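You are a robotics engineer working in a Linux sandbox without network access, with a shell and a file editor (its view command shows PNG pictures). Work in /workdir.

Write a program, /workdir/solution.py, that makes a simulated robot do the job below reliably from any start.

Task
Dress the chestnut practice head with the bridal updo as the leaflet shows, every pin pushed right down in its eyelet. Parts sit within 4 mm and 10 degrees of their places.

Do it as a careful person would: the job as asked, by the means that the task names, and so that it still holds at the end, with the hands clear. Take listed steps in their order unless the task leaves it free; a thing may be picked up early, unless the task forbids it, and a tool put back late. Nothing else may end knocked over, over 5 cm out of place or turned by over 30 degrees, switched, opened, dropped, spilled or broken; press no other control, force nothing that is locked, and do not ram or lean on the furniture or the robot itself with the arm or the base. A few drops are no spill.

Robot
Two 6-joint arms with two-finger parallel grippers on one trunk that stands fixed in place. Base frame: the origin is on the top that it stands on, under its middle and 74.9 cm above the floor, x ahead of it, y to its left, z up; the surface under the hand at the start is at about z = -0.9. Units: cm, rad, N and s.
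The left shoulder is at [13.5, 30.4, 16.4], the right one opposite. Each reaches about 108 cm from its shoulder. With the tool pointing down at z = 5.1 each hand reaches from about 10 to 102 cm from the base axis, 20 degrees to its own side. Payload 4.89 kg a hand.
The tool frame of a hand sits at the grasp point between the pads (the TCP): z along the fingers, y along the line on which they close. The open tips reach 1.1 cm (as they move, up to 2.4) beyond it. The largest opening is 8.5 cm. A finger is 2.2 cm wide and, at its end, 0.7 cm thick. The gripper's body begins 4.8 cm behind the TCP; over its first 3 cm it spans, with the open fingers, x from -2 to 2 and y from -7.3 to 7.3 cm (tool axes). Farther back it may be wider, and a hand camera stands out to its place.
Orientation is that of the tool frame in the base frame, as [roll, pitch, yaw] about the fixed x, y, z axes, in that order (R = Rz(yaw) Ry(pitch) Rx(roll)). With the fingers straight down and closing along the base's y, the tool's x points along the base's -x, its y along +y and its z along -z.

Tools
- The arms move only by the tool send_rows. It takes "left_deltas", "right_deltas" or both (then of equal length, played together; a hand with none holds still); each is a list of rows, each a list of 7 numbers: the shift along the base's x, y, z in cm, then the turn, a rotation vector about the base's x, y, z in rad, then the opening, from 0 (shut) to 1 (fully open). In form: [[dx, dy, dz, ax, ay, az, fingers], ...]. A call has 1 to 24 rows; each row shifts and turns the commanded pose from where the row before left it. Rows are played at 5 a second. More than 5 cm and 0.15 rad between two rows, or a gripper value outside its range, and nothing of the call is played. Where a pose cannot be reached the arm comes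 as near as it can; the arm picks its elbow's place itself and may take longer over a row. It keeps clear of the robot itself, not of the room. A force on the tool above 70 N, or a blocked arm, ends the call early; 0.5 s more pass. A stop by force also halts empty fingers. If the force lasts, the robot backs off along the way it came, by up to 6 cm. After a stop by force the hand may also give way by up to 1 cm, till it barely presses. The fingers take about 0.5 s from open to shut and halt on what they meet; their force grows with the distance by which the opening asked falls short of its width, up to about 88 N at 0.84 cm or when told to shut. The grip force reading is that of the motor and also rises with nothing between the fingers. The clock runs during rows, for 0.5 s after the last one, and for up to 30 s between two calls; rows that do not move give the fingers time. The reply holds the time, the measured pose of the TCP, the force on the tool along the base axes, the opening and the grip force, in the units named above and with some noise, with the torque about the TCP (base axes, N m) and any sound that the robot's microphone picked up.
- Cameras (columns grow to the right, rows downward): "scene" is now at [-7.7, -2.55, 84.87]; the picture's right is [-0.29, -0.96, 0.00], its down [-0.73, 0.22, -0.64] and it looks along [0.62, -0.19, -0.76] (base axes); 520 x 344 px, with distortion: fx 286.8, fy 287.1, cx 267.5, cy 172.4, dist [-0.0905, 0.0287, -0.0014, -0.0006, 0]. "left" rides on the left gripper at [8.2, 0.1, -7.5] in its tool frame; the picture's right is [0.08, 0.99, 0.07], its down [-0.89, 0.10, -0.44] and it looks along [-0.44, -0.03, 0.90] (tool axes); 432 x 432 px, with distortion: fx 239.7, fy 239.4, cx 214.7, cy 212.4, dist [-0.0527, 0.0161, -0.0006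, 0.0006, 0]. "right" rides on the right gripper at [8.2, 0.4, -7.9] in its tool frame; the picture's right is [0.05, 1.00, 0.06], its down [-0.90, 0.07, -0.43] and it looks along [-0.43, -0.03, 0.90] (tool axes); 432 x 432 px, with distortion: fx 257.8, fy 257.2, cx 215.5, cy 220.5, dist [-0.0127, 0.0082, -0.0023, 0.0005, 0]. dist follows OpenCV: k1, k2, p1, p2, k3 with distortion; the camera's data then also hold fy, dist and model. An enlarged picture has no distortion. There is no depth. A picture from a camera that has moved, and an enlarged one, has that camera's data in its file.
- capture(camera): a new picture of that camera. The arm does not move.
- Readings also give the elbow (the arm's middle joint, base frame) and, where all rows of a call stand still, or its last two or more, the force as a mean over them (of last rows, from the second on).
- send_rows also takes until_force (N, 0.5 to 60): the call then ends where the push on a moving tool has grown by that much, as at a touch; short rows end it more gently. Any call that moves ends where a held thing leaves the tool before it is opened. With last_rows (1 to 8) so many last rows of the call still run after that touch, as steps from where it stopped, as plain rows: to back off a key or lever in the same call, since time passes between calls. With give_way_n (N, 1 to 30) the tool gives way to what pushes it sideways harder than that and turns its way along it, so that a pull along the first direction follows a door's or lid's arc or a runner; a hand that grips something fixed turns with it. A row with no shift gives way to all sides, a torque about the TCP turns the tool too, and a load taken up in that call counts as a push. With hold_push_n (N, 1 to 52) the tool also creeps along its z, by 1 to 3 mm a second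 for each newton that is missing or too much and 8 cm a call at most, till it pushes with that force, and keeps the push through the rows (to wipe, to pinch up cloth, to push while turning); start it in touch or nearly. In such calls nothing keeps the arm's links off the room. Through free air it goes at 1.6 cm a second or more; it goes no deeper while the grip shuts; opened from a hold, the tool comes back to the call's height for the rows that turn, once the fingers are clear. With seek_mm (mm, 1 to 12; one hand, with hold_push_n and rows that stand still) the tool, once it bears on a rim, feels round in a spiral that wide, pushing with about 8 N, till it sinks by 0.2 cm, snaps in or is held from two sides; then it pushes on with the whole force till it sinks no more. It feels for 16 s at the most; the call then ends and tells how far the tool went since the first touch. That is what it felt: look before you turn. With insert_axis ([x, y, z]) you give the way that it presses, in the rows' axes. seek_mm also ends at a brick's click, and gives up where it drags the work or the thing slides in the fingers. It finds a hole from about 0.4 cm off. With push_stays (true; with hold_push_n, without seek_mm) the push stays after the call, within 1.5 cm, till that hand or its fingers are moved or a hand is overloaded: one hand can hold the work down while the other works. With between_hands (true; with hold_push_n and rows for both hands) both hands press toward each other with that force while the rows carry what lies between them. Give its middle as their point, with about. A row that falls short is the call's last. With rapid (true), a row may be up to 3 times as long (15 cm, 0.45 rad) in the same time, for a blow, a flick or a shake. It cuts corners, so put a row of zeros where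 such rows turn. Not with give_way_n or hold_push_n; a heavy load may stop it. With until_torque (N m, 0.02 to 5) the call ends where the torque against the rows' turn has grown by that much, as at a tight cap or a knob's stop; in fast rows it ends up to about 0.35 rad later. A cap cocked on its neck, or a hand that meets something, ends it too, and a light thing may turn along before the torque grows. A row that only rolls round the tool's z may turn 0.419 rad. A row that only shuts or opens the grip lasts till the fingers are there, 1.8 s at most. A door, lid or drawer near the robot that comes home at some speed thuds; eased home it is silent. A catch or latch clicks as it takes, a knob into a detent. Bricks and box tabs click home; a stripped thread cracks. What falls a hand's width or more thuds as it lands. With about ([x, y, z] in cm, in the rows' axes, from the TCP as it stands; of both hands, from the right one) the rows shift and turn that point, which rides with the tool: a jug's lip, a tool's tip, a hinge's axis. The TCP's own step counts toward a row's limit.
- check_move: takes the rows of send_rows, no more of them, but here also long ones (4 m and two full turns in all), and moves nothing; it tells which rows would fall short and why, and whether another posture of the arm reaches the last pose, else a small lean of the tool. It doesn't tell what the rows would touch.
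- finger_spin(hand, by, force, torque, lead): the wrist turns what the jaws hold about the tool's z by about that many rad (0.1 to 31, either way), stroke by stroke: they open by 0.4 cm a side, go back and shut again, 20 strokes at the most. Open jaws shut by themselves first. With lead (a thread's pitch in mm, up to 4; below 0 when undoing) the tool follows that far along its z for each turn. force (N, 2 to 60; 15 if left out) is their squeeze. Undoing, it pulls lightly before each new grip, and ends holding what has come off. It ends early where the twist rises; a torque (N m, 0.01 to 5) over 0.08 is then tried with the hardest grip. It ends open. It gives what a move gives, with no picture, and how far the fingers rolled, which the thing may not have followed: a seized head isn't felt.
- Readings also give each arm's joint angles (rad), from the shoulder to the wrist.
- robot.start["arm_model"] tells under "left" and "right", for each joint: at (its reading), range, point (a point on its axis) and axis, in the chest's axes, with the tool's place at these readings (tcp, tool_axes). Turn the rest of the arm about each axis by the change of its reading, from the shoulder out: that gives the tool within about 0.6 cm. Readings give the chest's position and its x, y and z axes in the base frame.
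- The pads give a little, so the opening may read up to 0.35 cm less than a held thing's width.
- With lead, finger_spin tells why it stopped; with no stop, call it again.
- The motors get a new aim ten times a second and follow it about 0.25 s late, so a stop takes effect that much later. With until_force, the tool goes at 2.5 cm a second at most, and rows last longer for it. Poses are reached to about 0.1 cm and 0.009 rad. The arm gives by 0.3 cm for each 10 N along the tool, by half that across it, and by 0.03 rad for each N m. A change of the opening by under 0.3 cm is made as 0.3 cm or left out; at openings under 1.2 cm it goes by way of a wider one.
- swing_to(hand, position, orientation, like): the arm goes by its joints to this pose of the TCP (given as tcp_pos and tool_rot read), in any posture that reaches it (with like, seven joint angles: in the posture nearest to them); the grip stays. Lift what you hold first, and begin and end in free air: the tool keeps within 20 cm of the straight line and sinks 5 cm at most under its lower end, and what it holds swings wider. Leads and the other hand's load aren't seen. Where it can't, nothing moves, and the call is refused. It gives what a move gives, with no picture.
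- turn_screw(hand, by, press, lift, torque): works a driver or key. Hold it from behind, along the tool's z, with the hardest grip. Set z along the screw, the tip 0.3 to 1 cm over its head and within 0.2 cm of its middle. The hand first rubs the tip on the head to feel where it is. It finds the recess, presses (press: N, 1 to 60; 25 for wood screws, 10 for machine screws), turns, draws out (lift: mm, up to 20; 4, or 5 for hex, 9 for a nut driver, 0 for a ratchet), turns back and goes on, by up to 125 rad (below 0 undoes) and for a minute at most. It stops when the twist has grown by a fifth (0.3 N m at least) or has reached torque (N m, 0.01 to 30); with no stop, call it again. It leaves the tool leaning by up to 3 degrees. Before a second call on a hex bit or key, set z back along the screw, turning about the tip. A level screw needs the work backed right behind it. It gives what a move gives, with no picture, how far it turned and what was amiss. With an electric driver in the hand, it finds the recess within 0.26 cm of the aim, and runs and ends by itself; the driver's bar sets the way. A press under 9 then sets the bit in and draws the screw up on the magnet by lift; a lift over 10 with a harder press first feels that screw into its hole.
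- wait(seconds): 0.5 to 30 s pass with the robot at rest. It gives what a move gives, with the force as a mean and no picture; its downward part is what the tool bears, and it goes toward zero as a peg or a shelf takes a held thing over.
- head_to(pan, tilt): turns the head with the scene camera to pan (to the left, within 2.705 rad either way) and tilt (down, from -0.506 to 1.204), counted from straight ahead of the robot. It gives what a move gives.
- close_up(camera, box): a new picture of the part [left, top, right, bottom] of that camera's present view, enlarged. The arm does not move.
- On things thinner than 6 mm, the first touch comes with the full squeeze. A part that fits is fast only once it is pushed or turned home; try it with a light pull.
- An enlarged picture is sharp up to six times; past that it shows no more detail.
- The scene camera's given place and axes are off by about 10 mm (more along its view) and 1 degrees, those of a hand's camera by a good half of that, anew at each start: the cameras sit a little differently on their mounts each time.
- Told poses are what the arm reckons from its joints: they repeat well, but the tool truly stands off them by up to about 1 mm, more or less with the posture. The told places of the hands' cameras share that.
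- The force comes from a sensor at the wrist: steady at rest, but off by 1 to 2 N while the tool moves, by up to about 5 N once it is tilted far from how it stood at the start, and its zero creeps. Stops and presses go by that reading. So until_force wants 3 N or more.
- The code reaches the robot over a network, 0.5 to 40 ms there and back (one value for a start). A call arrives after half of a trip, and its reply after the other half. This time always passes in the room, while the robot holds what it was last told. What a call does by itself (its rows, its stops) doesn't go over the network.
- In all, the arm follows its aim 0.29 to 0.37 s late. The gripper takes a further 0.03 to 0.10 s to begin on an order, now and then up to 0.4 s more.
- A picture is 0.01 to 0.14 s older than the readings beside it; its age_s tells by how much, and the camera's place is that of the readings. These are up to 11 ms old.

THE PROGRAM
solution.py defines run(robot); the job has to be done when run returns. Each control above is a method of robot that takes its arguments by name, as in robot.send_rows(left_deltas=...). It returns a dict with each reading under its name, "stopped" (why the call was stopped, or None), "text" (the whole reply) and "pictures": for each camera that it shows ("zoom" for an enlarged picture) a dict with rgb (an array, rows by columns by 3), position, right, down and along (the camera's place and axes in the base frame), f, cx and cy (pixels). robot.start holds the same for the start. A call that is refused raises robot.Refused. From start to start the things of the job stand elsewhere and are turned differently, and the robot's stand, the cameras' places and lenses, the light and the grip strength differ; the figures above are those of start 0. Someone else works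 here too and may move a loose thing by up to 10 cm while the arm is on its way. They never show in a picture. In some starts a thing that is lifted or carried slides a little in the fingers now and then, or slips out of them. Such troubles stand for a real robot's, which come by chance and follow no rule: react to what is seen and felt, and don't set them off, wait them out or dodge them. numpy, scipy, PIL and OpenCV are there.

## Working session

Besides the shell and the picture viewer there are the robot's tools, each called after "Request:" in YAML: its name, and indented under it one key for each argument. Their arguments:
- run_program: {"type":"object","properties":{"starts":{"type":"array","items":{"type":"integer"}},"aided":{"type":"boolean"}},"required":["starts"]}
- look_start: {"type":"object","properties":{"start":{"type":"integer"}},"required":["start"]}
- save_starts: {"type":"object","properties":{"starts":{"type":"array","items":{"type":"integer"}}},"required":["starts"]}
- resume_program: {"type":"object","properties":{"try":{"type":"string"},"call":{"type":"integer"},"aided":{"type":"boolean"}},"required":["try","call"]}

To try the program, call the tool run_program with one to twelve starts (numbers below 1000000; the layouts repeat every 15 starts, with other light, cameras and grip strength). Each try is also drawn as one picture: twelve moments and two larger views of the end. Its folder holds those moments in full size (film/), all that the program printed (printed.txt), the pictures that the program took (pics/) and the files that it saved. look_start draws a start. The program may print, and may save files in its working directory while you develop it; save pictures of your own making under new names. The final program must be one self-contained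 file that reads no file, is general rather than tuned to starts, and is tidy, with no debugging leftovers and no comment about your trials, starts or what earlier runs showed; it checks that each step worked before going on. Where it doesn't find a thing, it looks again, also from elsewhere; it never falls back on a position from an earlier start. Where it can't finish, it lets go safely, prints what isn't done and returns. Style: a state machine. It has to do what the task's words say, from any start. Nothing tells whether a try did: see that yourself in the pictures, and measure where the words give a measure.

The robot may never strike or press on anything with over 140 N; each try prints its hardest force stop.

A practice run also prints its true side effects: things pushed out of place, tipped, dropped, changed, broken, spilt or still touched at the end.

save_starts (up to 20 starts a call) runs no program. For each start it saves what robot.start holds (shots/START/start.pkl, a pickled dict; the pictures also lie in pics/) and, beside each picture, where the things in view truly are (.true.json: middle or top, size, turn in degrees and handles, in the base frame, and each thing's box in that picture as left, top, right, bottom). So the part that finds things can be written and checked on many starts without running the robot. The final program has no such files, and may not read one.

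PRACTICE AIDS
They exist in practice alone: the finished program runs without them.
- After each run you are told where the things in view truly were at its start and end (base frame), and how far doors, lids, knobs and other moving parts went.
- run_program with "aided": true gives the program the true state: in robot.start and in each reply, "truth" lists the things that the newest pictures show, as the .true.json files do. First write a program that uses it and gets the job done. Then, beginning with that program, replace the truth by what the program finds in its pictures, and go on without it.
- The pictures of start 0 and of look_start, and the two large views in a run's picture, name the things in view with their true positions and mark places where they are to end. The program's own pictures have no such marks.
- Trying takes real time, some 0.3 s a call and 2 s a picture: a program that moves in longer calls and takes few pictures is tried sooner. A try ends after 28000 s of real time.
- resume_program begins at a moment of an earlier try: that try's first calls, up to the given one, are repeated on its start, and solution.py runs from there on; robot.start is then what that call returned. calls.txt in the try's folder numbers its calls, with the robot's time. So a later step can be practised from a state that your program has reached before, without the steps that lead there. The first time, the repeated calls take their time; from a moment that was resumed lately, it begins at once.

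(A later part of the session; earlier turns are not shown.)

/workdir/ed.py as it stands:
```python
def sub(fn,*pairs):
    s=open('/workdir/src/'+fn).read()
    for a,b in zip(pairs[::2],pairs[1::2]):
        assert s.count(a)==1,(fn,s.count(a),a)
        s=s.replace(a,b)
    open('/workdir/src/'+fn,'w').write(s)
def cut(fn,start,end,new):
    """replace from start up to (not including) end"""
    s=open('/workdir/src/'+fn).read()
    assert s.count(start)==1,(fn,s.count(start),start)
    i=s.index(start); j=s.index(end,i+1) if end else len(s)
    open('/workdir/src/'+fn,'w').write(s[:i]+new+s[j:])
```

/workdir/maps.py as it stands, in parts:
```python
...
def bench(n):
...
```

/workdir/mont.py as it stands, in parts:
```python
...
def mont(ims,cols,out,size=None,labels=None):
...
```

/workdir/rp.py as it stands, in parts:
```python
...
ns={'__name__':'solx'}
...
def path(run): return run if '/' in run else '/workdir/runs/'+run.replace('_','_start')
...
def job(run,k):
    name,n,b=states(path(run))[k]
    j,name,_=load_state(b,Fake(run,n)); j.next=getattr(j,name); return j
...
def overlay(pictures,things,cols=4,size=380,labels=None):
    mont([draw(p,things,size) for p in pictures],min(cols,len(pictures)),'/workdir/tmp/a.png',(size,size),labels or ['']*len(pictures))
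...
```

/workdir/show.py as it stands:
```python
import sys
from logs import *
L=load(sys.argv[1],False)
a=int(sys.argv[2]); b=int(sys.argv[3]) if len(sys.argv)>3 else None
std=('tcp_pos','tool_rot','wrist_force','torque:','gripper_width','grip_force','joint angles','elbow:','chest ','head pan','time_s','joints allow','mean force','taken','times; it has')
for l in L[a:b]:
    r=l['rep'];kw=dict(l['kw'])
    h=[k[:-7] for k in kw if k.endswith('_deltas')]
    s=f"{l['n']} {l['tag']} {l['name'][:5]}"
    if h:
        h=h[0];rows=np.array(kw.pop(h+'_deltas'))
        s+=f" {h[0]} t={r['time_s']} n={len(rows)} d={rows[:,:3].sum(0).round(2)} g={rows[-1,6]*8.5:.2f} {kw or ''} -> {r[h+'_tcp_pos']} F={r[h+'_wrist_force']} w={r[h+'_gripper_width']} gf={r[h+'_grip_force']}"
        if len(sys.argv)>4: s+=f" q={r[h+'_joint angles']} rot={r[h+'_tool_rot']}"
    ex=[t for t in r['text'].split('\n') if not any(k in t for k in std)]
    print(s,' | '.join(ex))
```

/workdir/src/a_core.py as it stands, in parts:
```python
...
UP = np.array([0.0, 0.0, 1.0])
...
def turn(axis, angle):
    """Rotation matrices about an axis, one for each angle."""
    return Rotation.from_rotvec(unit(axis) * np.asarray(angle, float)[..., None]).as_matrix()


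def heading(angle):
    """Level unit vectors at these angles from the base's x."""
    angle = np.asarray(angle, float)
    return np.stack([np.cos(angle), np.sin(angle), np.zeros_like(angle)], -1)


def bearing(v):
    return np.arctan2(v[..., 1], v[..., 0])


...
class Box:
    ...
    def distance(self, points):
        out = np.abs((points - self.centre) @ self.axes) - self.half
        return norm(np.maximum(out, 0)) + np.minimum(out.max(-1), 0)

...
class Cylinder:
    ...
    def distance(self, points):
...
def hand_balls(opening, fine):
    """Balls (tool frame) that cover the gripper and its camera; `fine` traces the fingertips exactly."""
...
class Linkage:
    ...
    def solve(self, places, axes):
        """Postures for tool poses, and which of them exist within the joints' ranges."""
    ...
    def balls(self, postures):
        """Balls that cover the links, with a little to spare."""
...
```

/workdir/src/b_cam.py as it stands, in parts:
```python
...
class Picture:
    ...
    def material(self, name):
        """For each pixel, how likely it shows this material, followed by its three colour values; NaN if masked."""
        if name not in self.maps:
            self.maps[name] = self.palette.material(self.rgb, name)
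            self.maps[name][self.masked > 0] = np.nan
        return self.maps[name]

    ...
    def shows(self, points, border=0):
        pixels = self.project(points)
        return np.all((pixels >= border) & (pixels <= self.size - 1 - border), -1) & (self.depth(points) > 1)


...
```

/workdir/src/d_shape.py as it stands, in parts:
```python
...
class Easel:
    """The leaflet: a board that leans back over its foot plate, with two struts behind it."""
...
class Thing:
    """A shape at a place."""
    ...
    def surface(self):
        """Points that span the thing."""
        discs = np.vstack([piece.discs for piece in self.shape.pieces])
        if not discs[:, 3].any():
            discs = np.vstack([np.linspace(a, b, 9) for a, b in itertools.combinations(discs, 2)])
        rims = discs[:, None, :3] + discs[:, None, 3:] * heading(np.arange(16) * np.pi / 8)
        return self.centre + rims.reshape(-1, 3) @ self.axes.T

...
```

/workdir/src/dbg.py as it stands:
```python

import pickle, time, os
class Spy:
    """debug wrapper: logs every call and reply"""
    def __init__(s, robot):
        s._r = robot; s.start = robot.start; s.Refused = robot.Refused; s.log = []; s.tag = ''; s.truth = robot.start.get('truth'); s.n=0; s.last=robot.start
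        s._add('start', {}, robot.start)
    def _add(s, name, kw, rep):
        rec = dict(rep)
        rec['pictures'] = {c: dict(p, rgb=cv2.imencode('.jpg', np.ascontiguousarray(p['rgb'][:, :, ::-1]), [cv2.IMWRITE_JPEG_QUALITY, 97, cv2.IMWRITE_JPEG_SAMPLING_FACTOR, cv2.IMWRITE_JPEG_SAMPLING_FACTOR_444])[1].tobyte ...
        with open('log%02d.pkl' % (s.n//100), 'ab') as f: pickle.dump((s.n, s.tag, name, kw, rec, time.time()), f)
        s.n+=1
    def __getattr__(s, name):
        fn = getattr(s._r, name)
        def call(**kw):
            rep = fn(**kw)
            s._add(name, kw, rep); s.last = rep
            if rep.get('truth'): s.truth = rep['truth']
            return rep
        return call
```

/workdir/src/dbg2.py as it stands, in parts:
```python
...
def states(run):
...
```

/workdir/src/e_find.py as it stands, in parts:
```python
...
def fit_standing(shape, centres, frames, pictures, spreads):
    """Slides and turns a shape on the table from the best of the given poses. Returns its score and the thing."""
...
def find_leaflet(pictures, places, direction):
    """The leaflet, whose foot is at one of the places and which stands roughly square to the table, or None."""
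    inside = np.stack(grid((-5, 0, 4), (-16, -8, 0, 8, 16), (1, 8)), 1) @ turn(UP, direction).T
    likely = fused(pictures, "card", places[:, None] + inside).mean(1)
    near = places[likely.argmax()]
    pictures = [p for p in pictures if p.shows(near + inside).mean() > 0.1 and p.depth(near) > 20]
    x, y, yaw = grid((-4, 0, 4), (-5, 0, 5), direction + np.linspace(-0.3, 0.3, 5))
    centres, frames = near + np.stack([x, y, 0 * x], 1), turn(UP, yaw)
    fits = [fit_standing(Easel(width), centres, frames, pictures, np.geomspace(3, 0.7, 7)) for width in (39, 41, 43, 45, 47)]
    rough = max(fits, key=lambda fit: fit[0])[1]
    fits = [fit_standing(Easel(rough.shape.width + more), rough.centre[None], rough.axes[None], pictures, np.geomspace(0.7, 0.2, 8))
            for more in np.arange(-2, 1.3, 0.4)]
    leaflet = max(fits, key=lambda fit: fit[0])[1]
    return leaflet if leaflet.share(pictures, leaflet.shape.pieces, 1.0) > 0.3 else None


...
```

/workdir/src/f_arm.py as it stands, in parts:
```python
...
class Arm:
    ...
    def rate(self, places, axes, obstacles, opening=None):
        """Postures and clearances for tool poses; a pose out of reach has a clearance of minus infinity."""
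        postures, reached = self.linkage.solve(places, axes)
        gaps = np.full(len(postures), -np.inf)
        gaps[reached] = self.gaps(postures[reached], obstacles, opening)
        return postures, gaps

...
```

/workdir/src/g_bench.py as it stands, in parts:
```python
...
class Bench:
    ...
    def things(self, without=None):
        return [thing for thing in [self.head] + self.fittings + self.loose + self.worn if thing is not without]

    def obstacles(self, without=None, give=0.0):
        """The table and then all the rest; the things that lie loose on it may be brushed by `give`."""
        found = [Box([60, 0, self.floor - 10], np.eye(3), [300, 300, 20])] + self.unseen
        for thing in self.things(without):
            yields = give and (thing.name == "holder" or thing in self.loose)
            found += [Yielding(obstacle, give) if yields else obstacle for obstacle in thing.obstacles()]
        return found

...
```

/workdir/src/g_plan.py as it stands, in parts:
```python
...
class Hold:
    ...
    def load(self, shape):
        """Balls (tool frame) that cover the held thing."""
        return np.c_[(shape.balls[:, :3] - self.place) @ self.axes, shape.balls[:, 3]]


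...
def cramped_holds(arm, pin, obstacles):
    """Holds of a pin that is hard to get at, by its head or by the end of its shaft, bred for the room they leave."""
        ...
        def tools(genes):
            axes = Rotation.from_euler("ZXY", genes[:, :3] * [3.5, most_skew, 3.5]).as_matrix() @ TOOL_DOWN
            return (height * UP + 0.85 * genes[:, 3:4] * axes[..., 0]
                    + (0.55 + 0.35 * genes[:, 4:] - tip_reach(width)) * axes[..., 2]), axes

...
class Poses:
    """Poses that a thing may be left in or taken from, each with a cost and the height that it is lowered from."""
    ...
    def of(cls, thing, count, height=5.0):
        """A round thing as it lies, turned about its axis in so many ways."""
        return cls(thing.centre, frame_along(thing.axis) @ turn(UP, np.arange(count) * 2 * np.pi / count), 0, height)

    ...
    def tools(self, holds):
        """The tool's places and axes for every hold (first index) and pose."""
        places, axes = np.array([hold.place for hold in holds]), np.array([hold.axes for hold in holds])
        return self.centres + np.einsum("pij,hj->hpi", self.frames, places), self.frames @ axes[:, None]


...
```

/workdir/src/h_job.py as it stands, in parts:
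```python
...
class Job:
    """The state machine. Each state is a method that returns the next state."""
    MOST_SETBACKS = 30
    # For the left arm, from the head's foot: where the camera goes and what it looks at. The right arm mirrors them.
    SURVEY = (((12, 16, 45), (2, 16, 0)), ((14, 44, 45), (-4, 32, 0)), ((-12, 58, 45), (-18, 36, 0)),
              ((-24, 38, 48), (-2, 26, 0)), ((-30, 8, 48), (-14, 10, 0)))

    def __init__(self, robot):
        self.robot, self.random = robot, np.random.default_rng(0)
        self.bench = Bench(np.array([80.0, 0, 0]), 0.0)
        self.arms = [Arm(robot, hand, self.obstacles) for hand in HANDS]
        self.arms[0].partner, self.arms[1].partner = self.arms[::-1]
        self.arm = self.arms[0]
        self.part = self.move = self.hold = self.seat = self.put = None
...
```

```bash
cd /workdir && cat >> rp.py <<'E'
def topmap(b,marks=(),k=5,extra=()):
    im=np.full((85*k,140*k,3),255,np.uint8); px=lambda p:np.stack([(70-p[...,1])*k,(112-p[...,0])*k],-1).astype(np.int32)
    col=dict(head=(60,60,130),leaflet=(200,200,200),holder=(120,190,230),bun=(50,80,160),ring=(140,170,210),pearl=(200,120,0),blossom=(220,0,220),curl=(0,0,0),rose=(0,0,255))
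    for t in b.things():
        for pc in t.shape.pieces[:1] if not isinstance(t.shape,Pin) else t.shape.pieces:
            d=pc.discs; s=t.centre+(d[:,None,:3]+d[:,None,3:]*heading(np.arange(16)*np.pi/8)).reshape(-1,3)@t.axes.T
            cv2.fillConvexPoly(im,cv2.convexHull(px(s)),col[t.name])
        if t.name=='holder': cv2.putText(im,'%.0f'%t.shape.size[2],tuple(px(t.centre).tolist()),0,.4,(0,90,0))
    for m in marks: cv2.circle(im,tuple(px(np.array(m)).tolist()),3*k,(0,200,0),2)
    for c,r in extra: cv2.circle(im,tuple(px(c).tolist()),int(r*k),(255,100,0),1)
    for y in (-42,42): cv2.line(im,tuple(px(np.array([27,y])).tolist()),tuple(px(np.array([32,y])).tolist()),(0,0,0),3)
    return im
E
cat > t11.py <<'E'
from rp import *
C=[('034_19',163),('034_29',134),('034_31',117),('034_25',122)]
J=[job(*c) for c in C]
mont([topmap(j.bench,[j.part.centre]) for j in J],2,'tmp/a.png',(700,425),[c[0] for c in C])
for j in J: print(j.bench.top,j.bench.scale,j.bench.floor,j.bench.fittings[0].shape.width)
E
python t11.py
```

```text
[82.29 12.74 22.64] 0.9993003404123418 -0.39044556739069236 45.0
[70.38 -5.35 23.86] 1.0350129753466324 0.003949079684080203 46.6
[79.56 -1.7  23.63] 1.0263408315943 -0.025328466733579802 46.6
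[75.32 16.53 21.82] 0.9659143524028718 -0.4458945288711824 45.4
```

View /workdir/tmp/a.png

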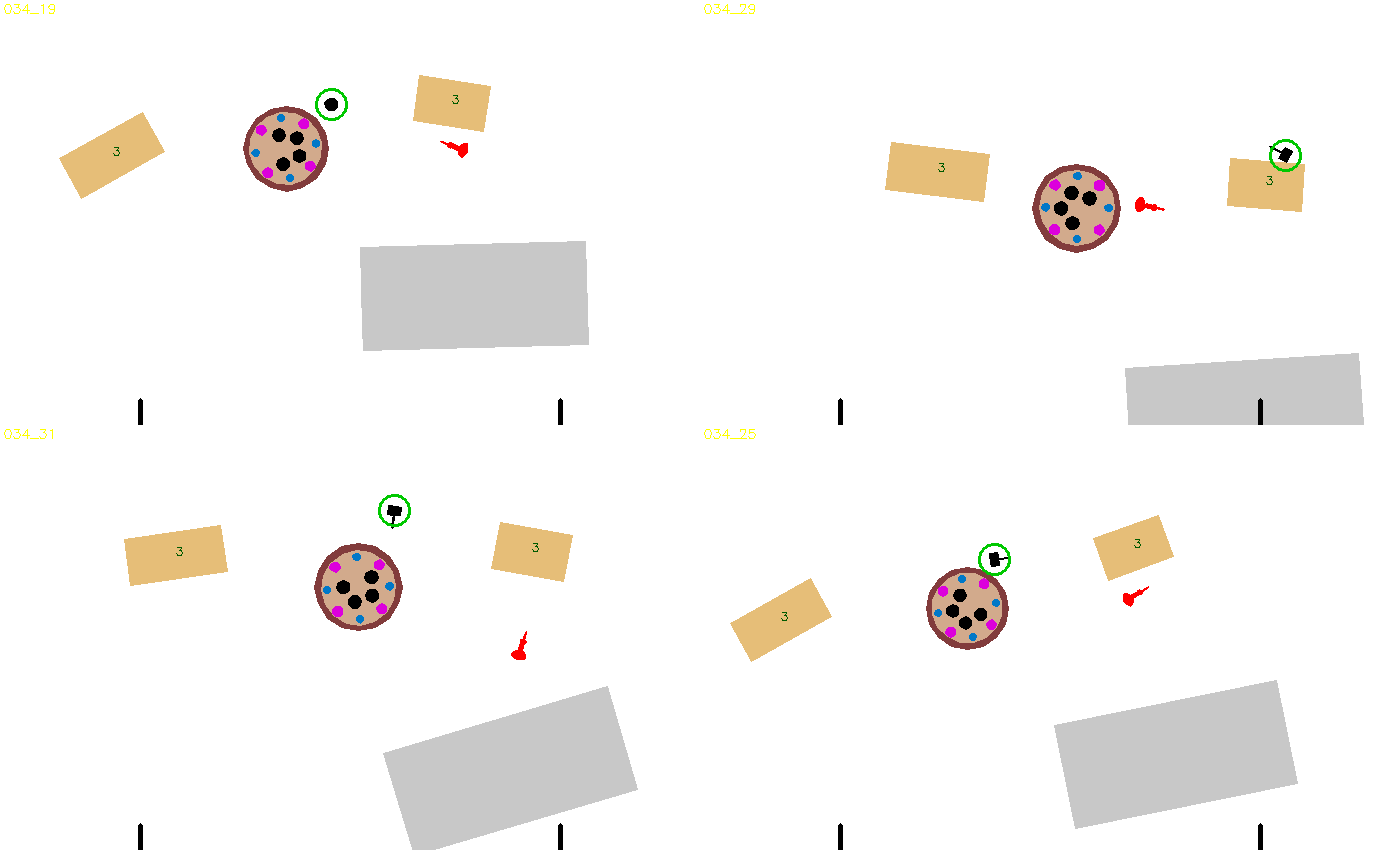

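```bash
cd /workdir && cat > t11.py <<'E'
from rp import *
C=[('034_19',163),('034_29',134),('034_31',117),('034_25',121)]
def why(arm,place,axes,b,t,op):
    q,ok=arm.linkage.solve(place[None],axes[None]); links,lr=arm.linkage.balls(q); c,r=hand_balls(op,True); r=r+.3*(r>0); hand=place+c@axes.T
    out=[]
    for nm,obs in [('floor',b.obstacles()[:1])]+[(x.name,x.obstacles()) for x in b.things(t)]:
        gl=np.min([o.distance(links[0])-lr for o in obs],0); gh=np.min([o.distance(hand)-r for o in obs],0)
        if gl.min()<2: out.append(f'{nm} link{gl.argmin()} {gl.min():.2f}')
        if gh.min()<.6: out.append(f'{nm} hand{c[gh.argmin()]} {gh.min():.2f}')
    return f'q={q[0]} z={axes[:,2]} '+'; '.join(out)
if __name__=='__main__':
  for c in C:
    j=job(*c); b,t=j.bench,j.part; print(c,t.centre,t.axis)
    for arm in j.arms:
        for h in cramped_holds(arm,t,b.obstacles(t)):
            (p,),(a,)=[x[0] for x in Poses.of(t,1).tools([h])]
            print('  ',arm.hand,'%.1f'%h.width,'%.2f'%arm.rate(p[None],a[None],b.obstacles(t),h.width+h.plays[-1])[1][0],why(arm,p,a,b,t,h.width+h.plays[-1]))
E
python t11.py; python show.py runs/034_start25 822 833
```

```text
('034_19', 163) [91.1   3.71  0.47] [ 0.01  0.02 -1.  ]
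   left 2.6 -0.78 q=[-0.5   1.33  0.72  2.6   0.92  2.38] z=[ 0.66  0.54 -0.52] floor hand[-1.1   2.44  2.31] -0.56; head link27 -3.13; leaflet link33 -0.42
   left 2.6 -0.78 q=[-0.5   1.33  0.71  2.57  0.92  2.23] z=[ 0.65  0.55 -0.52] floor hand[-1.1   2.44  2.31] -0.63; head link27 -3.11; leaflet link33 -0.38
   left 0.3 -0.73 q=[-0.51  1.29  0.75  2.62  0.92  2.25] z=[ 0.68  0.53 -0.51] head link27 -2.92; head hand[ 0.9  -5.52 -7.18] 0.40; leaflet link33 0.02
   left 0.3 -0.75 q=[-0.5   1.29  0.76  2.65  0.92  2.31] z=[ 0.69  0.53 -0.5 ] head link27 -3.01; head hand[ 0.9  -5.52 -7.18] 0.09; leaflet link33 -0.06
   right 2.6 -0.42 q=[0.28 1.1  0.97 2.61 0.27 2.62] z=[ 0.4   0.39 -0.83] floor hand[-1.1  -2.44  2.31] -0.40; head hand[ 0.9  -5.75 -7.52] -0.38; leaflet link14 -1.68
   right 2.6 -0.42 q=[ 0.28  1.1   0.95  2.57  0.25 -0.59] z=[ 0.39  0.37 -0.84] floor hand[1.1  2.44 2.31] -0.39; head hand[-0.9   5.75 -7.52] -0.31; leaflet link14 -1.69
   right 0.3 0.04 q=[ 0.29  1.06  0.99  2.63  0.2  -0.79] z=[ 0.46  0.34 -0.82] head hand[-0.9   5.52 -7.18] 0.07; leaflet link14 0.15
   right 0.3 0.04 q=[ 0.28  1.06  0.99  2.61  0.23 -0.73] z=[ 0.44  0.36 -0.82] head hand[-0.9   5.52 -7.18] 0.06; leaflet link14 0.14
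('034_29', 134) [ 81.   -47.13   1.29] [-0.47 -0.88  0.02]
   left 2.7 -inf q=[-0.71  1.92  0.    4.77 -0.21 -1.05] z=[ 0.07 -0.34  0.94] floor link24 -15.72; floor hand[  0.    0.  -10.4] -14.45; holder hand[-1.1  -3.14  1.2 ] -1.40
   left 2.7 -inf q=[-0.69  1.94  0.    4.38 -0.28  2.34] z=[ 0.3  -0.61  0.74] floor link23 -15.54; floor hand[  0.   0. -13.] -14.46; holder hand[1.1  3.14 0.5 ] -1.67
   left 0.3 -inf q=[-0.58  1.54  0.    0.57 -0.71  1.68] z=[-0.88 -0.2  -0.43] floor hand[ 8.4  0.  -9.4] -1.03; head link25 -7.75; rose link36 1.86; bun link25 -3.53; ring link23 -4.50; pearl link24 -3.70; pearl link23 1.13; pearl link29 -2.82; pearl link26 -3.31; blossom link27 -3.50; blossom link33 -2.18; blossom link23 -3.17; blossom link28 -0.50; curl link24 -0.58; curl link28 -1.80; curl link26 -2.63; curl link24 -2.59
   left 0.3 -inf q=[-0.54  1.85  0.    3.61 -1.   -1.11] z=[ 0.03 -0.99  0.1 ] floor link33 -14.02; floor hand[ 8.4  0.  -9.4] -8.40; head link30 -4.82; holder hand[ 0.9  -3.83 -4.18] -1.94; rose link37 0.33
   right 2.7 -0.92 q=[-0.18  0.7   1.63  2.71 -0.2   1.98] z=[ 0.32 -0.26 -0.91] floor hand[ 1.1  -2.49  2.3 ] 0.13; leaflet link1 -3.67; holder hand[-1.1  -3.14  0.5 ] -1.56
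   right 2.7 -0.92 q=[-0.18  0.7   1.63  2.71 -0.2  -1.31] z=[ 0.32 -0.26 -0.91] floor hand[-1.1   2.49  2.3 ] 0.12; leaflet link1 -3.68; holder hand[1.1  3.14 0.5 ] -1.68
   right 0.3 -0.89 q=[-0.1   0.75  1.62  2.8  -0.33  1.95] z=[ 0.37 -0.37 -0.85] floor hand[ 1.1  -1.29  2.42] 0.30; leaflet link1 -3.56; holder hand[ 0.9  -2.99 -2.68] -1.01
   right 0.3 -0.89 q=[-0.1   0.75  1.6   2.78 -0.32  1.96] z=[ 0.36 -0.36 -0.86] floor hand[ 1.1  -1.29  2.42] 0.29; leaflet link2 -3.57; holder hand[ 0.9  -2.99 -2.68] -0.96
('034_31', 117) [94.83 -8.89  1.2 ] [ 0.99 -0.13  0.04]
   left 2.6 -0.42 q=[-0.19  1.46  0.34  2.32 -0.86  0.22] z=[ 0.17 -0.81 -0.57] floor hand[1.1  2.47 2.3 ] -0.42; head link37 1.05; head hand[ 8.4  0.  -9.4] -0.12
   left 2.6 -0.36 q=[-0.19  1.46  0.36  2.33 -0.86  0.21] z=[ 0.17 -0.8  -0.57] floor hand[1.1  2.47 2.3 ] -0.36; head link37 0.99; head hand[ 8.4  0.  -9.4] -0.10
   left 0.3 -0.80 q=[-0.16  1.52  0.21  1.88 -1.05  2.81] z=[-0.07 -0.87 -0.49] floor hand[ 0.9  -2.99 -2.68] -0.73; head hand[ -4.2   0.  -10.2] -0.80
   left 0.3 -0.69 q=[-0.16  1.53  0.2   1.91 -1.05  2.73] z=[-0.05 -0.87 -0.49] floor hand[ 0.9  -2.99 -2.68] -0.69; head hand[ -4.2   0.  -10.2] -0.59
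   right 2.6 -0.56 q=[ 0.15  1.05  1.07  2.69  0.24 -2.77] z=[ 0.49  0.31 -0.82] floor hand[-1.1   2.47  2.3 ] -0.44; head link37 0.87; head hand[ -4.2   0.  -10.2] 0.17; leaflet link6 -2.24
   right 2.6 -0.54 q=[ 0.14  1.05  1.07  2.66  0.26 -2.79] z=[ 0.46  0.33 -0.82] floor hand[-1.1   2.47  2.3 ] -0.51; head link37 1.15; head hand[ -4.2   0.  -10.2] 0.33; leaflet link6 -2.17
   right 0.3 -0.21 q=[ 0.11  1.    1.16  2.66  0.4  -2.63] z=[ 0.4   0.43 -0.81] floor hand[-1.1   1.29  2.42] -0.08; head hand[ -4.2   0.  -10.2] -0.19; leaflet link6 -0.85
   right 0.3 -0.23 q=[ 0.12  1.    1.15  2.66  0.38 -2.64] z=[ 0.4   0.42 -0.81] floor hand[-1.1   1.29  2.42] -0.08; head link37 1.93; head hand[ -4.2   0.  -10.2] -0.21; leaflet link6 -0.90
('034_25', 121) [85.11 11.12  0.83] [-0.12  0.99 -0.02]
   left 2.5 0.30 q=[ 0.05  1.34  0.41  1.04 -0.94 -0.73] z=[-0.34 -0.82 -0.45] floor hand[ -4.2   0.  -10.2] 0.41; head hand[ 0.9   4.64 -4.36] 0.30
   left 2.5 -0.02 q=[-0.23  1.25  0.36  1.42  0.02 -2.12] z=[-0.18  0.06 -0.98] floor hand[ 1.1  -2.4   2.31] 0.16; head hand[ -4.2   0.  -10.2] 0.19; bun link29 1.08; ring link24 1.81; pearl link33 1.43; pearl link28 0.92; pearl link23 0.59; blossom link24 0.69; blossom link32 1.40; curl link33 0.19; curl link29 -0.07; curl link23 0.16
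   left 0.3 0.15 q=[-0.02  1.31  0.41  1.25 -0.81 -2.13] z=[-0.32 -0.72 -0.61] floor hand[-1.1  -1.28  2.42] 0.15; ring link33 1.73; blossom link33 1.24
   left 0.3 0.03 q=[-0.23  1.25  0.36  1.44 -0.05 -2.09] z=[-0.17 -0.01 -0.98] bun link29 1.27; ring link24 2.00; pearl link33 1.57; pearl link28 1.12; pearl link23 0.73; blossom link24 0.88; blossom link29 1.65; curl link33 0.31; curl link29 0.11; curl link23 0.24
   right 2.5 -0.09 q=[ 0.33  1.08  1.06  2.73  0.44 -0.89] z=[ 0.34  0.57 -0.75] floor hand[1.1  2.4  2.31] -0.08; head hand[ -4.2   0.  -10.2] -0.07; leaflet link8 -0.36
   right 2.5 -0.11 q=[ 0.33  1.08  1.02  2.63  0.44 -0.93] z=[ 0.29  0.55 -0.78] floor hand[1.1  2.4  2.31] -0.02; head hand[-0.9   5.74 -7.51] -0.10; leaflet link8 -0.43
   right 0.3 0.31 q=[ 0.33  1.04  1.11  2.73  0.32 -1.05] z=[ 0.39  0.47 -0.79] floor hand[1.1  1.28 2.42] 0.32; head hand[ -4.2   0.  -10.2] 0.31; leaflet link8 1.26
   right 0.3 0.29 q=[ 0.33  1.04  1.11  2.73  0.35 -1.13] z=[ 0.38  0.49 -0.79] floor hand[1.1  1.28 2.42] 0.33; head hand[ -4.2   0.  -10.2] 0.32; leaflet link8 1.16
822 120 inspect send_ r t=1324.1 n=2 d=[0. 0. 0.] g=0.00  -> [77.11, 13.86, 28.2] F=[0.0, -0.7, -1.2] w=0.0 gf=32.7 
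823 120 inspect close 
824 122 pick send_ r t=1328.2 n=1 d=[0. 0. 0.] g=1.86  -> [77.11, 13.86, 28.2] F=[0.1, -0.7, -1.4] w=1.88 gf=0.0 
825 122 pick send_ r t=1332.4 n=18 d=[  6.34  -7.73 -23.03] g=1.86  -> [83.44, 6.11, 5.11] F=[-0.6, 0.0, 1.3] w=1.88 gf=0.1 
826 122 pick send_ r t=1333.4 n=2 d=[0. 0. 0.] g=1.86  -> [83.45, 6.14, 5.15] F=[-0.5, 0.1, 1.5] w=1.88 gf=0.0 
827 122 pick close 
828 122 pick send_ r t=1335.1 n=5 d=[ 0.9   1.16 -1.87] g=1.86 {'until_force': 5.0} -> [84.31, 7.27, 3.3] F=[-0.7, 0.3, 1.0] w=1.88 gf=0.1 
829 122 pick send_ r t=1336.3 n=3 d=[ 0.27  0.32 -0.49] g=1.86 {'until_force': 5.0} -> [84.66, 7.61, 2.89] F=[-0.8, 0.0, 1.0] w=1.88 gf=0.0 
830 122 pick send_ r t=1337.3 n=1 d=[0. 0. 0.] g=0.00  -> [84.63, 7.61, 2.83] F=[-1.0, -0.1, 1.1] w=0.0 gf=33.1 heard: thud
831 122 pick send_ r t=1338.3 n=2 d=[0. 0. 0.] g=0.00  -> [84.63, 7.61, 2.83] F=[-1.0, 0.0, 1.1] w=0.0 gf=32.9 
832 123 recover send_ r t=1340.1 n=6 d=[-1.18 -1.47  2.32] g=0.00 {'until_force': 15} -> [83.43, 6.09, 5.19] F=[-0.3, 0.7, 0.4] w=0.0 gf=33.0 
```

```bash
cd /workdir && cat src/x.py; python - <<'E'
import json,glob
for n in (29,31,19):
    for f in glob.glob(f'/workdir/shots/{n}/pics/*scene*.true.json'):
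        d=json.load(open(f)); d=d if isinstance(d,list) else d.get('things',d)
        for t in d:
            if 'pin' not in t['name'] or 'holder' in t['name']: print(n,{k:v for k,v in t.items() if k!='box'})
E
grep -h "leant" runs/033_start*/trace.txt runs/033_start*/printed.txt | head -3 | cut -c1-400; python - <<'E'
import sys; sys.path.insert(0,'/workdir')
from rp import *
j=job('034_29',134)
for a in j.arms: print(a.hand,{k:np.round(v,2) for k,v in a.linkage.__dict__.items()})
print(j.robot.start['arm_model']['right']['range'])
l=j.bench.fittings[0]; print(l.centre,np.degrees(bearing(l.axes[:,0])),l.shape.width)
for s in (18,19,21,22,23,24,25,26,27,29,31):
    for x in load(f'/workdir/runs/034_start{s}',False):
        if 'lean' in x['rep'].get('text',''): print(s,x['n'] if 'n' in x else '',x['tag'],x['rep']['text'][-200:])
E
```

```text
def offline_job(robot, n):
    np.set_printoptions(precision=3, suppress=True, linewidth=200)
    run=f'/workdir/runs/022_start{n}'
    c={h:pickle.load(open(f'{run}/{h}.pkl','rb')) for h in HANDS}; things=pickle.load(open(run+'/things.pkl','rb'))
    top=(c['left'][0]+c['right'][0])/2; scale=[t for t in things if 'ring' in t['name']][0]['size'][0]/14.5
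    job=Job(Spy(robot)); b=job.bench=Bench(top*[1,1,0],c['left'][2]); b.set_head(top,scale)
    T=[Thing(Block(s) if nm=='holder' else Easel(s) if nm=='leaflet' else b.kit[nm],c,a) for nm,c,a,s in pickle.load(open(f'/workdir/tmp/stock{n}.pkl','rb'))]
    b.unseen=[]; b.fittings=[t for t in T if t.name in('holder','leaflet')]; b.loose=T[len(b.fittings):]
    for a in job.arms: a.fix=c[a.hand][1]
    return job
def which(robot):
    import glob
    for f in glob.glob('/workdir/shots/*/start.pkl'):
        s=pickle.load(open(f,'rb'))
        if norm(np.array(s['pictures']['scene']['position'])-robot.start['pictures']['scene']['position'])<.02 and abs(s['pictures']['left']['f']-robot.start['pictures']['left']['f'])<.01: return int(f.split('/')[3])
def run(robot):
    n=which(robot); job=offline_job(robot,n); b=job.bench; arm=job.arms[1]; R=job.robot
    for a in job.arms: a.park()
    leaf=b.fittings[0]; t=None
    out=[]
    for swing,elbow in ((0.25,.5),(0.25,.8),(0.25,1.1),(0.2,1.5),(0.1,1.9),(-.1,.6),(-.1,1.05),(-.1,1.5)):
        sh=np.arange(0.2,1.5,0.005); Q=np.stack([swing+0*sh,sh,elbow+0*sh,np.minimum(sh+elbow+1.3,3.35),0*sh,0*sh],1)
        L,r=arm.linkage.balls(Q); g=clearance(L,r,leaf.obstacles()); k=np.argmax(g<0.8)
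        go=arm.gaps(Q,b.obstacles(leaf))
        if go[k+10]<0.5 or not k: print('skip',swing,elbow); continue
        arm.travel(Q[k-8]); 
        for i in range(k,k+30):
            if go[i]<0: print('other'); break
            p,A=arm.linkage.pose(Q[i]); arm.slide(p,A)
            if 'leant' in R.last['text'] or arm.stopped:
                print(arm.posture[:3],'gap %.2f'%clearance(arm.linkage.balls(arm.posture[None])[0],r,leaf.obstacles())[0],'ball',(clearance(L[i][:,None],np.zeros(1),leaf.obstacles(),20)-r).argmin(),[l for l in R.last['text'].split('\n') if 'leant' in l]); out.append(arm.posture); break
        arm.slide(*arm.linkage.pose(Q[k-10]))
    pickle.dump((t,out),open('touch.pkl','wb'))
29 {'name': 'hair bun', 'centre': [55.8, -18.1, 1.7], 'size': [9.3, 9.3, 3.5], 'yaw': 41.0, 'tilt': 0, 'foot_top_z': [0.0, 3.4]}
29 {'name': 'plait ring', 'centre': [47.0, 11.4, 1.1], 'size': [15.0, 15.0, 2.2], 'yaw': 84.0, 'tilt': 0, 'foot_top_z': [-0.8, 2.9]}
31 {'name': 'hair bun', 'centre': [65.9, -17.7, 1.6], 'size': [9.2, 9.3, 3.5], 'yaw': 49.0, 'tilt': 0, 'foot_top_z': [-0.2, 3.3]}
31 {'name': 'plait ring', 'centre': [69.9, 15.0, 1.0], 'size': [14.9, 14.9, 2.2], 'yaw': 133.0, 'tilt': 0, 'foot_top_z': [-0.9, 2.8]}
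31 {'name': 'leaflet', 'centre': [44.9, -32.3, 13.4], 'size': [42.9, 19.7, 27.1], 'yaw': 99.0, 'tilt': 0, 'foot_top_z': [-0.2, 26.9]}
19 {'name': 'hair bun', 'centre': [73.4, -16.9, 1.3], 'size': [9.0, 9.0, 3.3], 'yaw': 151.0, 'tilt': 0, 'foot_top_z': [-0.4, 3.0]}
19 {'name': 'plait ring', 'centre': [58.7, 24.8, 0.7], 'size': [14.5, 14.5, 2.2], 'yaw': 122.0, 'tilt': 0, 'foot_top_z': [-1.1, 2.5]}
19 {'name': 'leaflet', 'centre': [53.6, -23.4, 12.8], 'size': [41.8, 19.2, 26.4], 'yaw': 92.0, 'tilt': 0, 'foot_top_z': [-0.4, 26.0]}
[0.25  1.187 0.496] gap -0.65 ball 14 ['the right forearm leant on something, up to 4 N']
[0.25  1.143 0.803] gap -0.80 ball 15 ['the right forearm leant on something, up to 6 N']
[0.249 1.101 1.104] gap -1.99 ball 15 ['the right forearm leant on something, up to 7 N']
left {'base': array([ 6.  , 42.  , 16.41]), 'upper_side': np.float64(-13.8), 'fore_side': np.float64(-0.7), 'wrist_side': np.float64(-13.4), 'upper': np.float64(42.5), 'fore': np.float64(39.21), 'wrist': np.float64(10.0), 'tool': np.float64(24.21)}
right {'base': array([  6.  , -42.  ,  16.41]), 'upper_side': np.float64(13.8), 'fore_side': np.float64(0.7), 'wrist_side': np.float64(13.4), 'upper': np.float64(42.5), 'fore': np.float64(39.2), 'wrist': np.float64(10.0), 'tool': np.float64(24.2)}
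[[-2.96706, 2.96706], [-1.65806, 1.95477], [0.0, 0.0], [0.03491, 2.86234], [-1.15192, 4.76475], [-2.96706, 2.96706], [-3.05433, 3.05433]]
[ 29.04 -39.05   0.  ] 3.7316319314258197 46.6grep: runs/033_start*/trace.txt: No such file or directory
```

```bash
cd /workdir && cat > t12.py <<'E'
from rp import *
import json,time
def truth(n):
    for f in glob.glob(f'/workdir/shots/{n}/pics/*.true.json'):
        d=json.load(open(f)); d=d if isinstance(d,list) else d.get('things',d)
        for t in d:
            if t['name']=='leaflet': return t
def survey_args(run,fn='find_leaflet',k=None):
    k=k or [k for k,v in states(path(run)).items() if v[0]=='survey'][0]
    j=job(run,k); f=ns[fn]
    class Got(Exception): pass
    def g(*a): raise Got(a)
    ns[fn]=g
    try: j.next()
    except Got as e: return j,e.args[0]
    finally: ns[fn]=f
if __name__=='__main__':
  for n in sys.argv[2:]:
    j,a=survey_args(f'{sys.argv[1]}_{n}'); t0=time.time(); l=find_leaflet(*a); t=truth(n)
    print(n,l.centre,'%.1f %.1f'%(np.degrees(bearing(l.axes[:,0])),l.shape.width),t and (t['centre'],t['size'],t['yaw']),'%.1fs'%(time.time()-t0))
  P=[p for p in a[0] if p.shows(l.surface()).mean()>.05]
  overlay(P[:15],[l],5,300)
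E
python t12.py 034 21 23 26 19 31
```

```text
21 [ 46.58 -27.13  -0.65] 6.6 43.0 ([46.8, -27.2, 12.8], [42.7, 19.6, 27.0], 97.0) 0.6s
23 [ 46.67 -19.36  -0.68] 26.0 39.4 ([46.9, -19.3, 11.6], [39.3, 18.0, 24.8], 116.0) 0.5s
26 [ 51.71 -33.24  -0.17] 6.1 44.2 ([51.7, -33.2, 13.7], [43.9, 20.1, 27.8], 96.0) 0.6s
19 [ 52.81 -24.83  -0.36] 1.6 45.0 ([53.6, -23.4, 12.8], [41.8, 19.2, 26.4], 92.0) 0.7s
31 [ 43.81 -31.67  -0.03] 10.6 46.2 ([44.9, -32.3, 13.4], [42.9, 19.7, 27.1], 99.0) 0.8s
```

View /workdir/tmp/a.png

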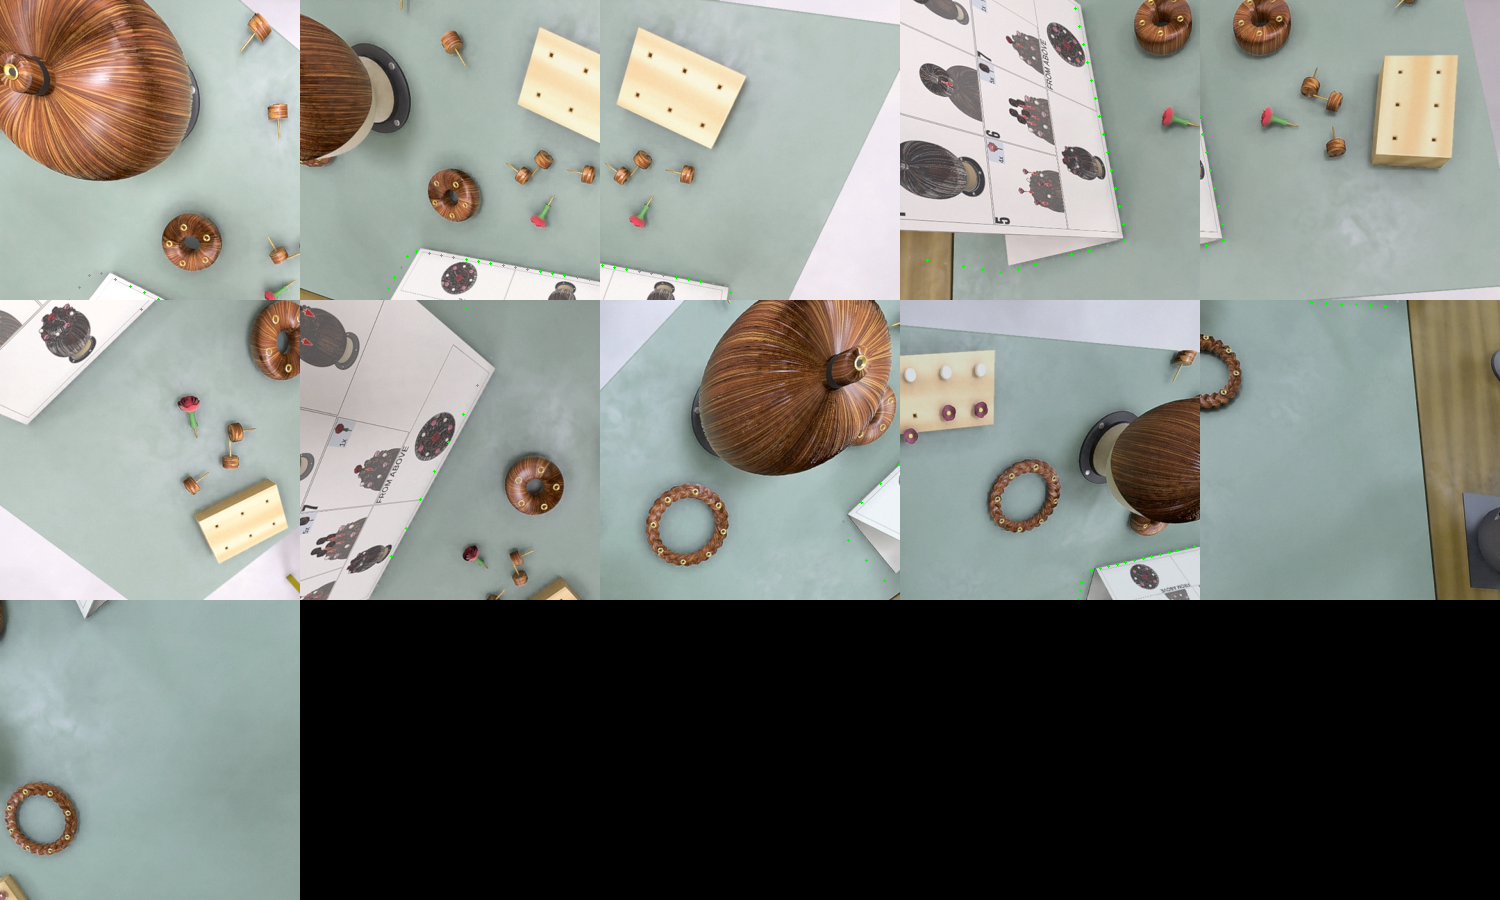

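```bash
cd /workdir && python - <<'E'
from ed import *
cut('e_find.py','    fits = [fit_standing(Easel(width), centres','    return leaflet if leaflet.share','''    fits = [fit_standing(Easel(width), centres, frames, pictures, np.geomspace(3, 0.7, 7)) for width in (39, 42, 45)]
    for changes, spread in ((np.arange(-5, 5.1, 0.7), 0.7), (np.arange(-0.9, 1, 0.3), 0.4)):
        leaflet = max(fits, key=lambda fit: fit[0])[1]
        # As it grows, its front edge and one of its ends or its middle stay where they are.
        growth = np.array([(-0.23, end, 0) for end in (-0.5, 0, 0.5)]) @ leaflet.axes.T
        fits = [fit_standing(Easel(leaflet.shape.width + more), leaflet.centre + more * growth,
                             np.tile(leaflet.axes, (3, 1, 1)), pictures, np.geomspace(spread, 0.45 * spread, 8))
                for more in changes]
    leaflet = max(fits, key=lambda fit: fit[0])[1]
''')
sub('b_cam.py','''        if name not in self.maps:
            self.maps[name]''','''        if name not in self.maps:
            self.maps = dict(list(self.maps.items())[-2:])
            self.maps[name]''')
E
python t12.py 034 18 21 22 23 24 25 26 27 28 19 31 29
```

```text
18 [ 44.27 -34.87  -0.08] -10.5 41.6 None 1.2s
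21 [ 46.57 -27.14  -0.65] 6.6 43.0 ([46.8, -27.2, 12.8], [42.7, 19.6, 27.0], 97.0) 1.2s
22 [ 46.63 -26.06  -0.12] 14.6 43.8 None 0.9s
23 [ 46.68 -19.32  -0.68] 25.8 39.2 ([46.9, -19.3, 11.6], [39.3, 18.0, 24.8], 116.0) 1.0s
24 [ 49.44 -23.86  -0.51] 8.2 40.3 None 1.5s
25 [ 46.18 -24.72  -0.44] 11.6 44.7 None 1.0s
26 [ 51.71 -33.22  -0.17] 6.1 44.2 ([51.7, -33.2, 13.7], [43.9, 20.1, 27.8], 96.0) 1.2s
27 [ 42.02 -36.57  -0.04] 4.2 40.6 None 1.0s
28 [ 44.17 -32.13  -0.49] 4.7 43.3 None 1.8s
19 [ 51.62 -27.59  -0.36] 1.4 50.4 ([53.6, -23.4, 12.8], [41.8, 19.2, 26.4], 92.0) 1.2s
31 [ 44.98 -32.39  -0.03] 8.8 43.0 ([44.9, -32.3, 13.4], [42.9, 19.7, 27.1], 99.0) 1.4s
29 [ 30.53 -36.35   0.  ] 0.1 41.2 None 1.4s
```

```bash
cd /workdir && python t12.py 034 19
```

```text
19 [ 51.62 -27.59  -0.36] 1.4 50.4 ([53.6, -23.4, 12.8], [41.8, 19.2, 26.4], 92.0) 1.1s
```

View /workdir/tmp/a.png

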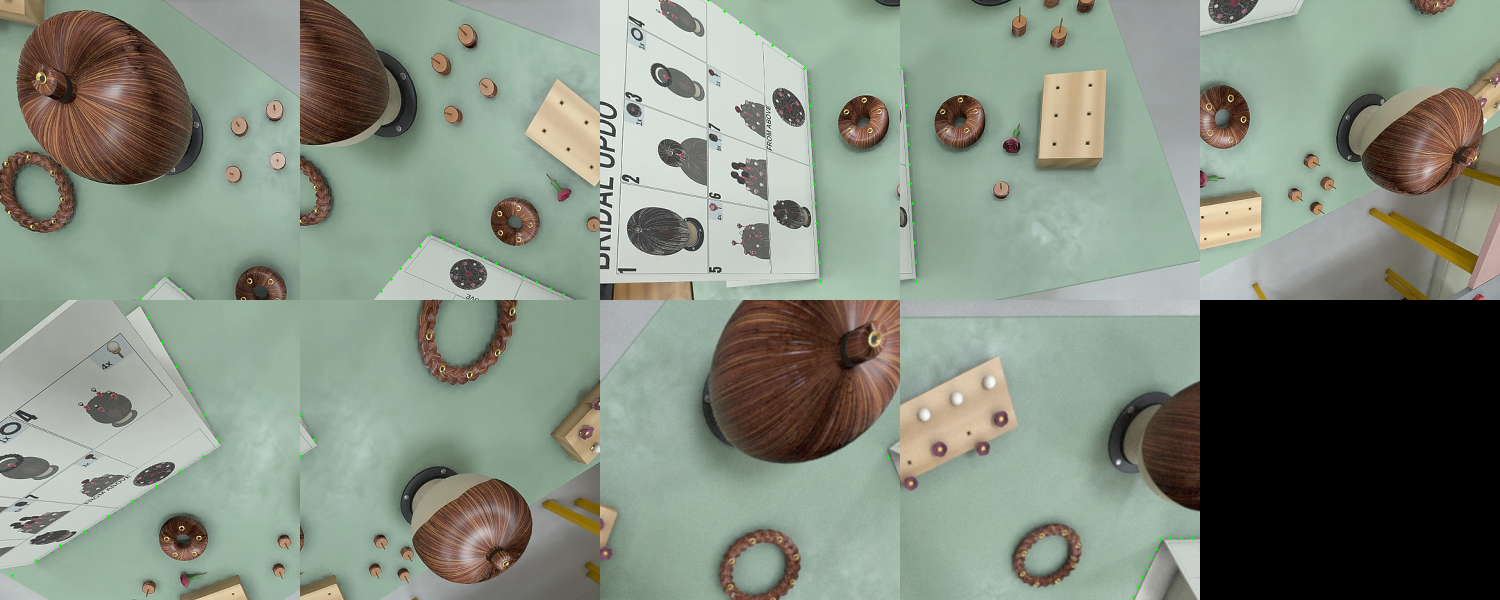

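```bash
cd /workdir && python - <<'E'
from ed import *
sub('h_job.py','((-30, 8, 48), (-14, 10, 0)))','((-30, 8, 48), (-14, 10, 0)), ((-16, 35, 66), (-32, 35, 8)))')
E
cat > t13.py <<'E'
from t11 import *
import time
LF={'034_19':(41.8+.2,[53.5,-23.4,-.36],1.6),'034_29':(41.2,[30.53,-36.35,0],.1),'034_31':(43,[44.98,-32.39,-.03],8.8),'034_25':(44.7,[46.18,-24.72,-.44],11.6)}
def fixed(c):
    j=job(*c); w,p,y=LF[c[0]]; j.bench.fittings[0]=Thing(Easel(w),p,turn(UP,np.radians(y))); j.bench.trouble_spots=[]; return j
if __name__=='__main__':
  for c in C:
    j=fixed(c); b,t=j.bench,j.part; print(c,t.centre,t.axis)
    for arm in j.arms:
        for h in list(cramped_holds(arm,t,b.obstacles(t)))[::2]:
            (p,),(a,)=[x[0] for x in Poses.of(t,1).tools([h])]
            g=arm.rate(p[None],a[None],b.obstacles(t),h.width+h.plays[-1])[1][0]
            if g>-.7: print('  ',arm.hand,'%.1f'%h.width,'%.2f'%g,why(arm,p,a,b,t,h.width+h.plays[-1])[:200])
E
python t13.py
```

```text
('034_19', 163) [91.1   3.71  0.47] [ 0.01  0.02 -1.  ]
   right 2.6 -0.05 q=[ 0.28  1.12  0.9   2.53  0.29 -0.78] z=[ 0.37  0.4  -0.84] floor hand[1.1  2.44 2.31] -0.04; head hand[-0.9   5.75 -7.52] -0.00; leaflet link14 -0.19
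   right 0.3 0.53 q=[ 0.28  1.06  0.97  2.58  0.24 -0.85] z=[ 0.42  0.37 -0.83] head hand[ -4.2   0.  -10.2] 0.57
('034_29', 134) [ 81.   -47.13   1.29] [-0.47 -0.88  0.02]
   right 2.7 -0.29 q=[-0.13  0.81  1.31  2.18 -0.32 -0.58] z=[ 0.02 -0.32 -0.95] floor hand[-1.1   2.49  2.3 ] 0.19; leaflet link1 -0.85; holder hand[ 1.1   3.14 -0.3 ] -0.29
   right 0.3 0.05 q=[-0.16  0.73  1.5   2.51 -0.15  1.76] z=[ 0.24 -0.19 -0.95] floor hand[ 1.1  -1.29  2.42] 0.52; leaflet link1 0.19; holder hand[-0.9  -1.39 -1.98] 0.05
('034_31', 117) [94.83 -8.89  1.2 ] [ 0.99 -0.13  0.04]
   left 2.6 -0.42 q=[-0.19  1.46  0.34  2.32 -0.86  0.22] z=[ 0.17 -0.81 -0.57] floor hand[1.1  2.47 2.3 ] -0.42; head link37 1.05; head hand[ 8.4  0.  -9.4] -0.12
   right 2.6 0.06 q=[0.15 1.05 1.06 2.69 0.22 0.08] z=[ 0.49  0.3  -0.82] floor hand[ 1.1  -2.47  2.3 ] 0.08; head link37 0.79; head hand[ 0.9   5.75 -7.53] 0.18; leaflet link8 0.25
   right 0.3 0.32 q=[ 0.13  1.02  1.04  2.5   0.32 -2.87] z=[ 0.35  0.37 -0.86] floor hand[-1.1   1.29  2.42] 0.33; head link37 1.86; head hand[-0.9  -5.52 -7.18] 0.42; leaflet link8 1.29
('034_25', 121) [85.11 11.12  0.83] [-0.12  0.99 -0.02]
   left 2.5 0.30 q=[ 0.05  1.34  0.41  1.04 -0.94 -0.73] z=[-0.34 -0.82 -0.45] floor hand[ -4.2   0.  -10.2] 0.41; head hand[ 0.9   4.64 -4.36] 0.30
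   left 0.3 0.15 q=[-0.02  1.31  0.41  1.25 -0.81 -2.13] z=[-0.32 -0.72 -0.61] floor hand[-1.1  -1.28  2.42] 0.15; ring link33 1.73; blossom link33 1.24
   right 2.5 -0.02 q=[ 0.32  1.09  1.03  2.65  0.46 -0.95] z=[ 0.3   0.57 -0.77] floor hand[1.1  2.4  2.31] 0.02; head hand[ -4.2   0.  -10.2] 0.05; leaflet link8 -0.07
   right 0.3 0.35 q=[ 0.32  1.05  1.09  2.69  0.4  -1.33] z=[ 0.34  0.52 -0.78] floor hand[1.1  1.28 2.42] 0.37; head hand[ -4.2   0.  -10.2] 0.38; leaflet link8 1.39
```

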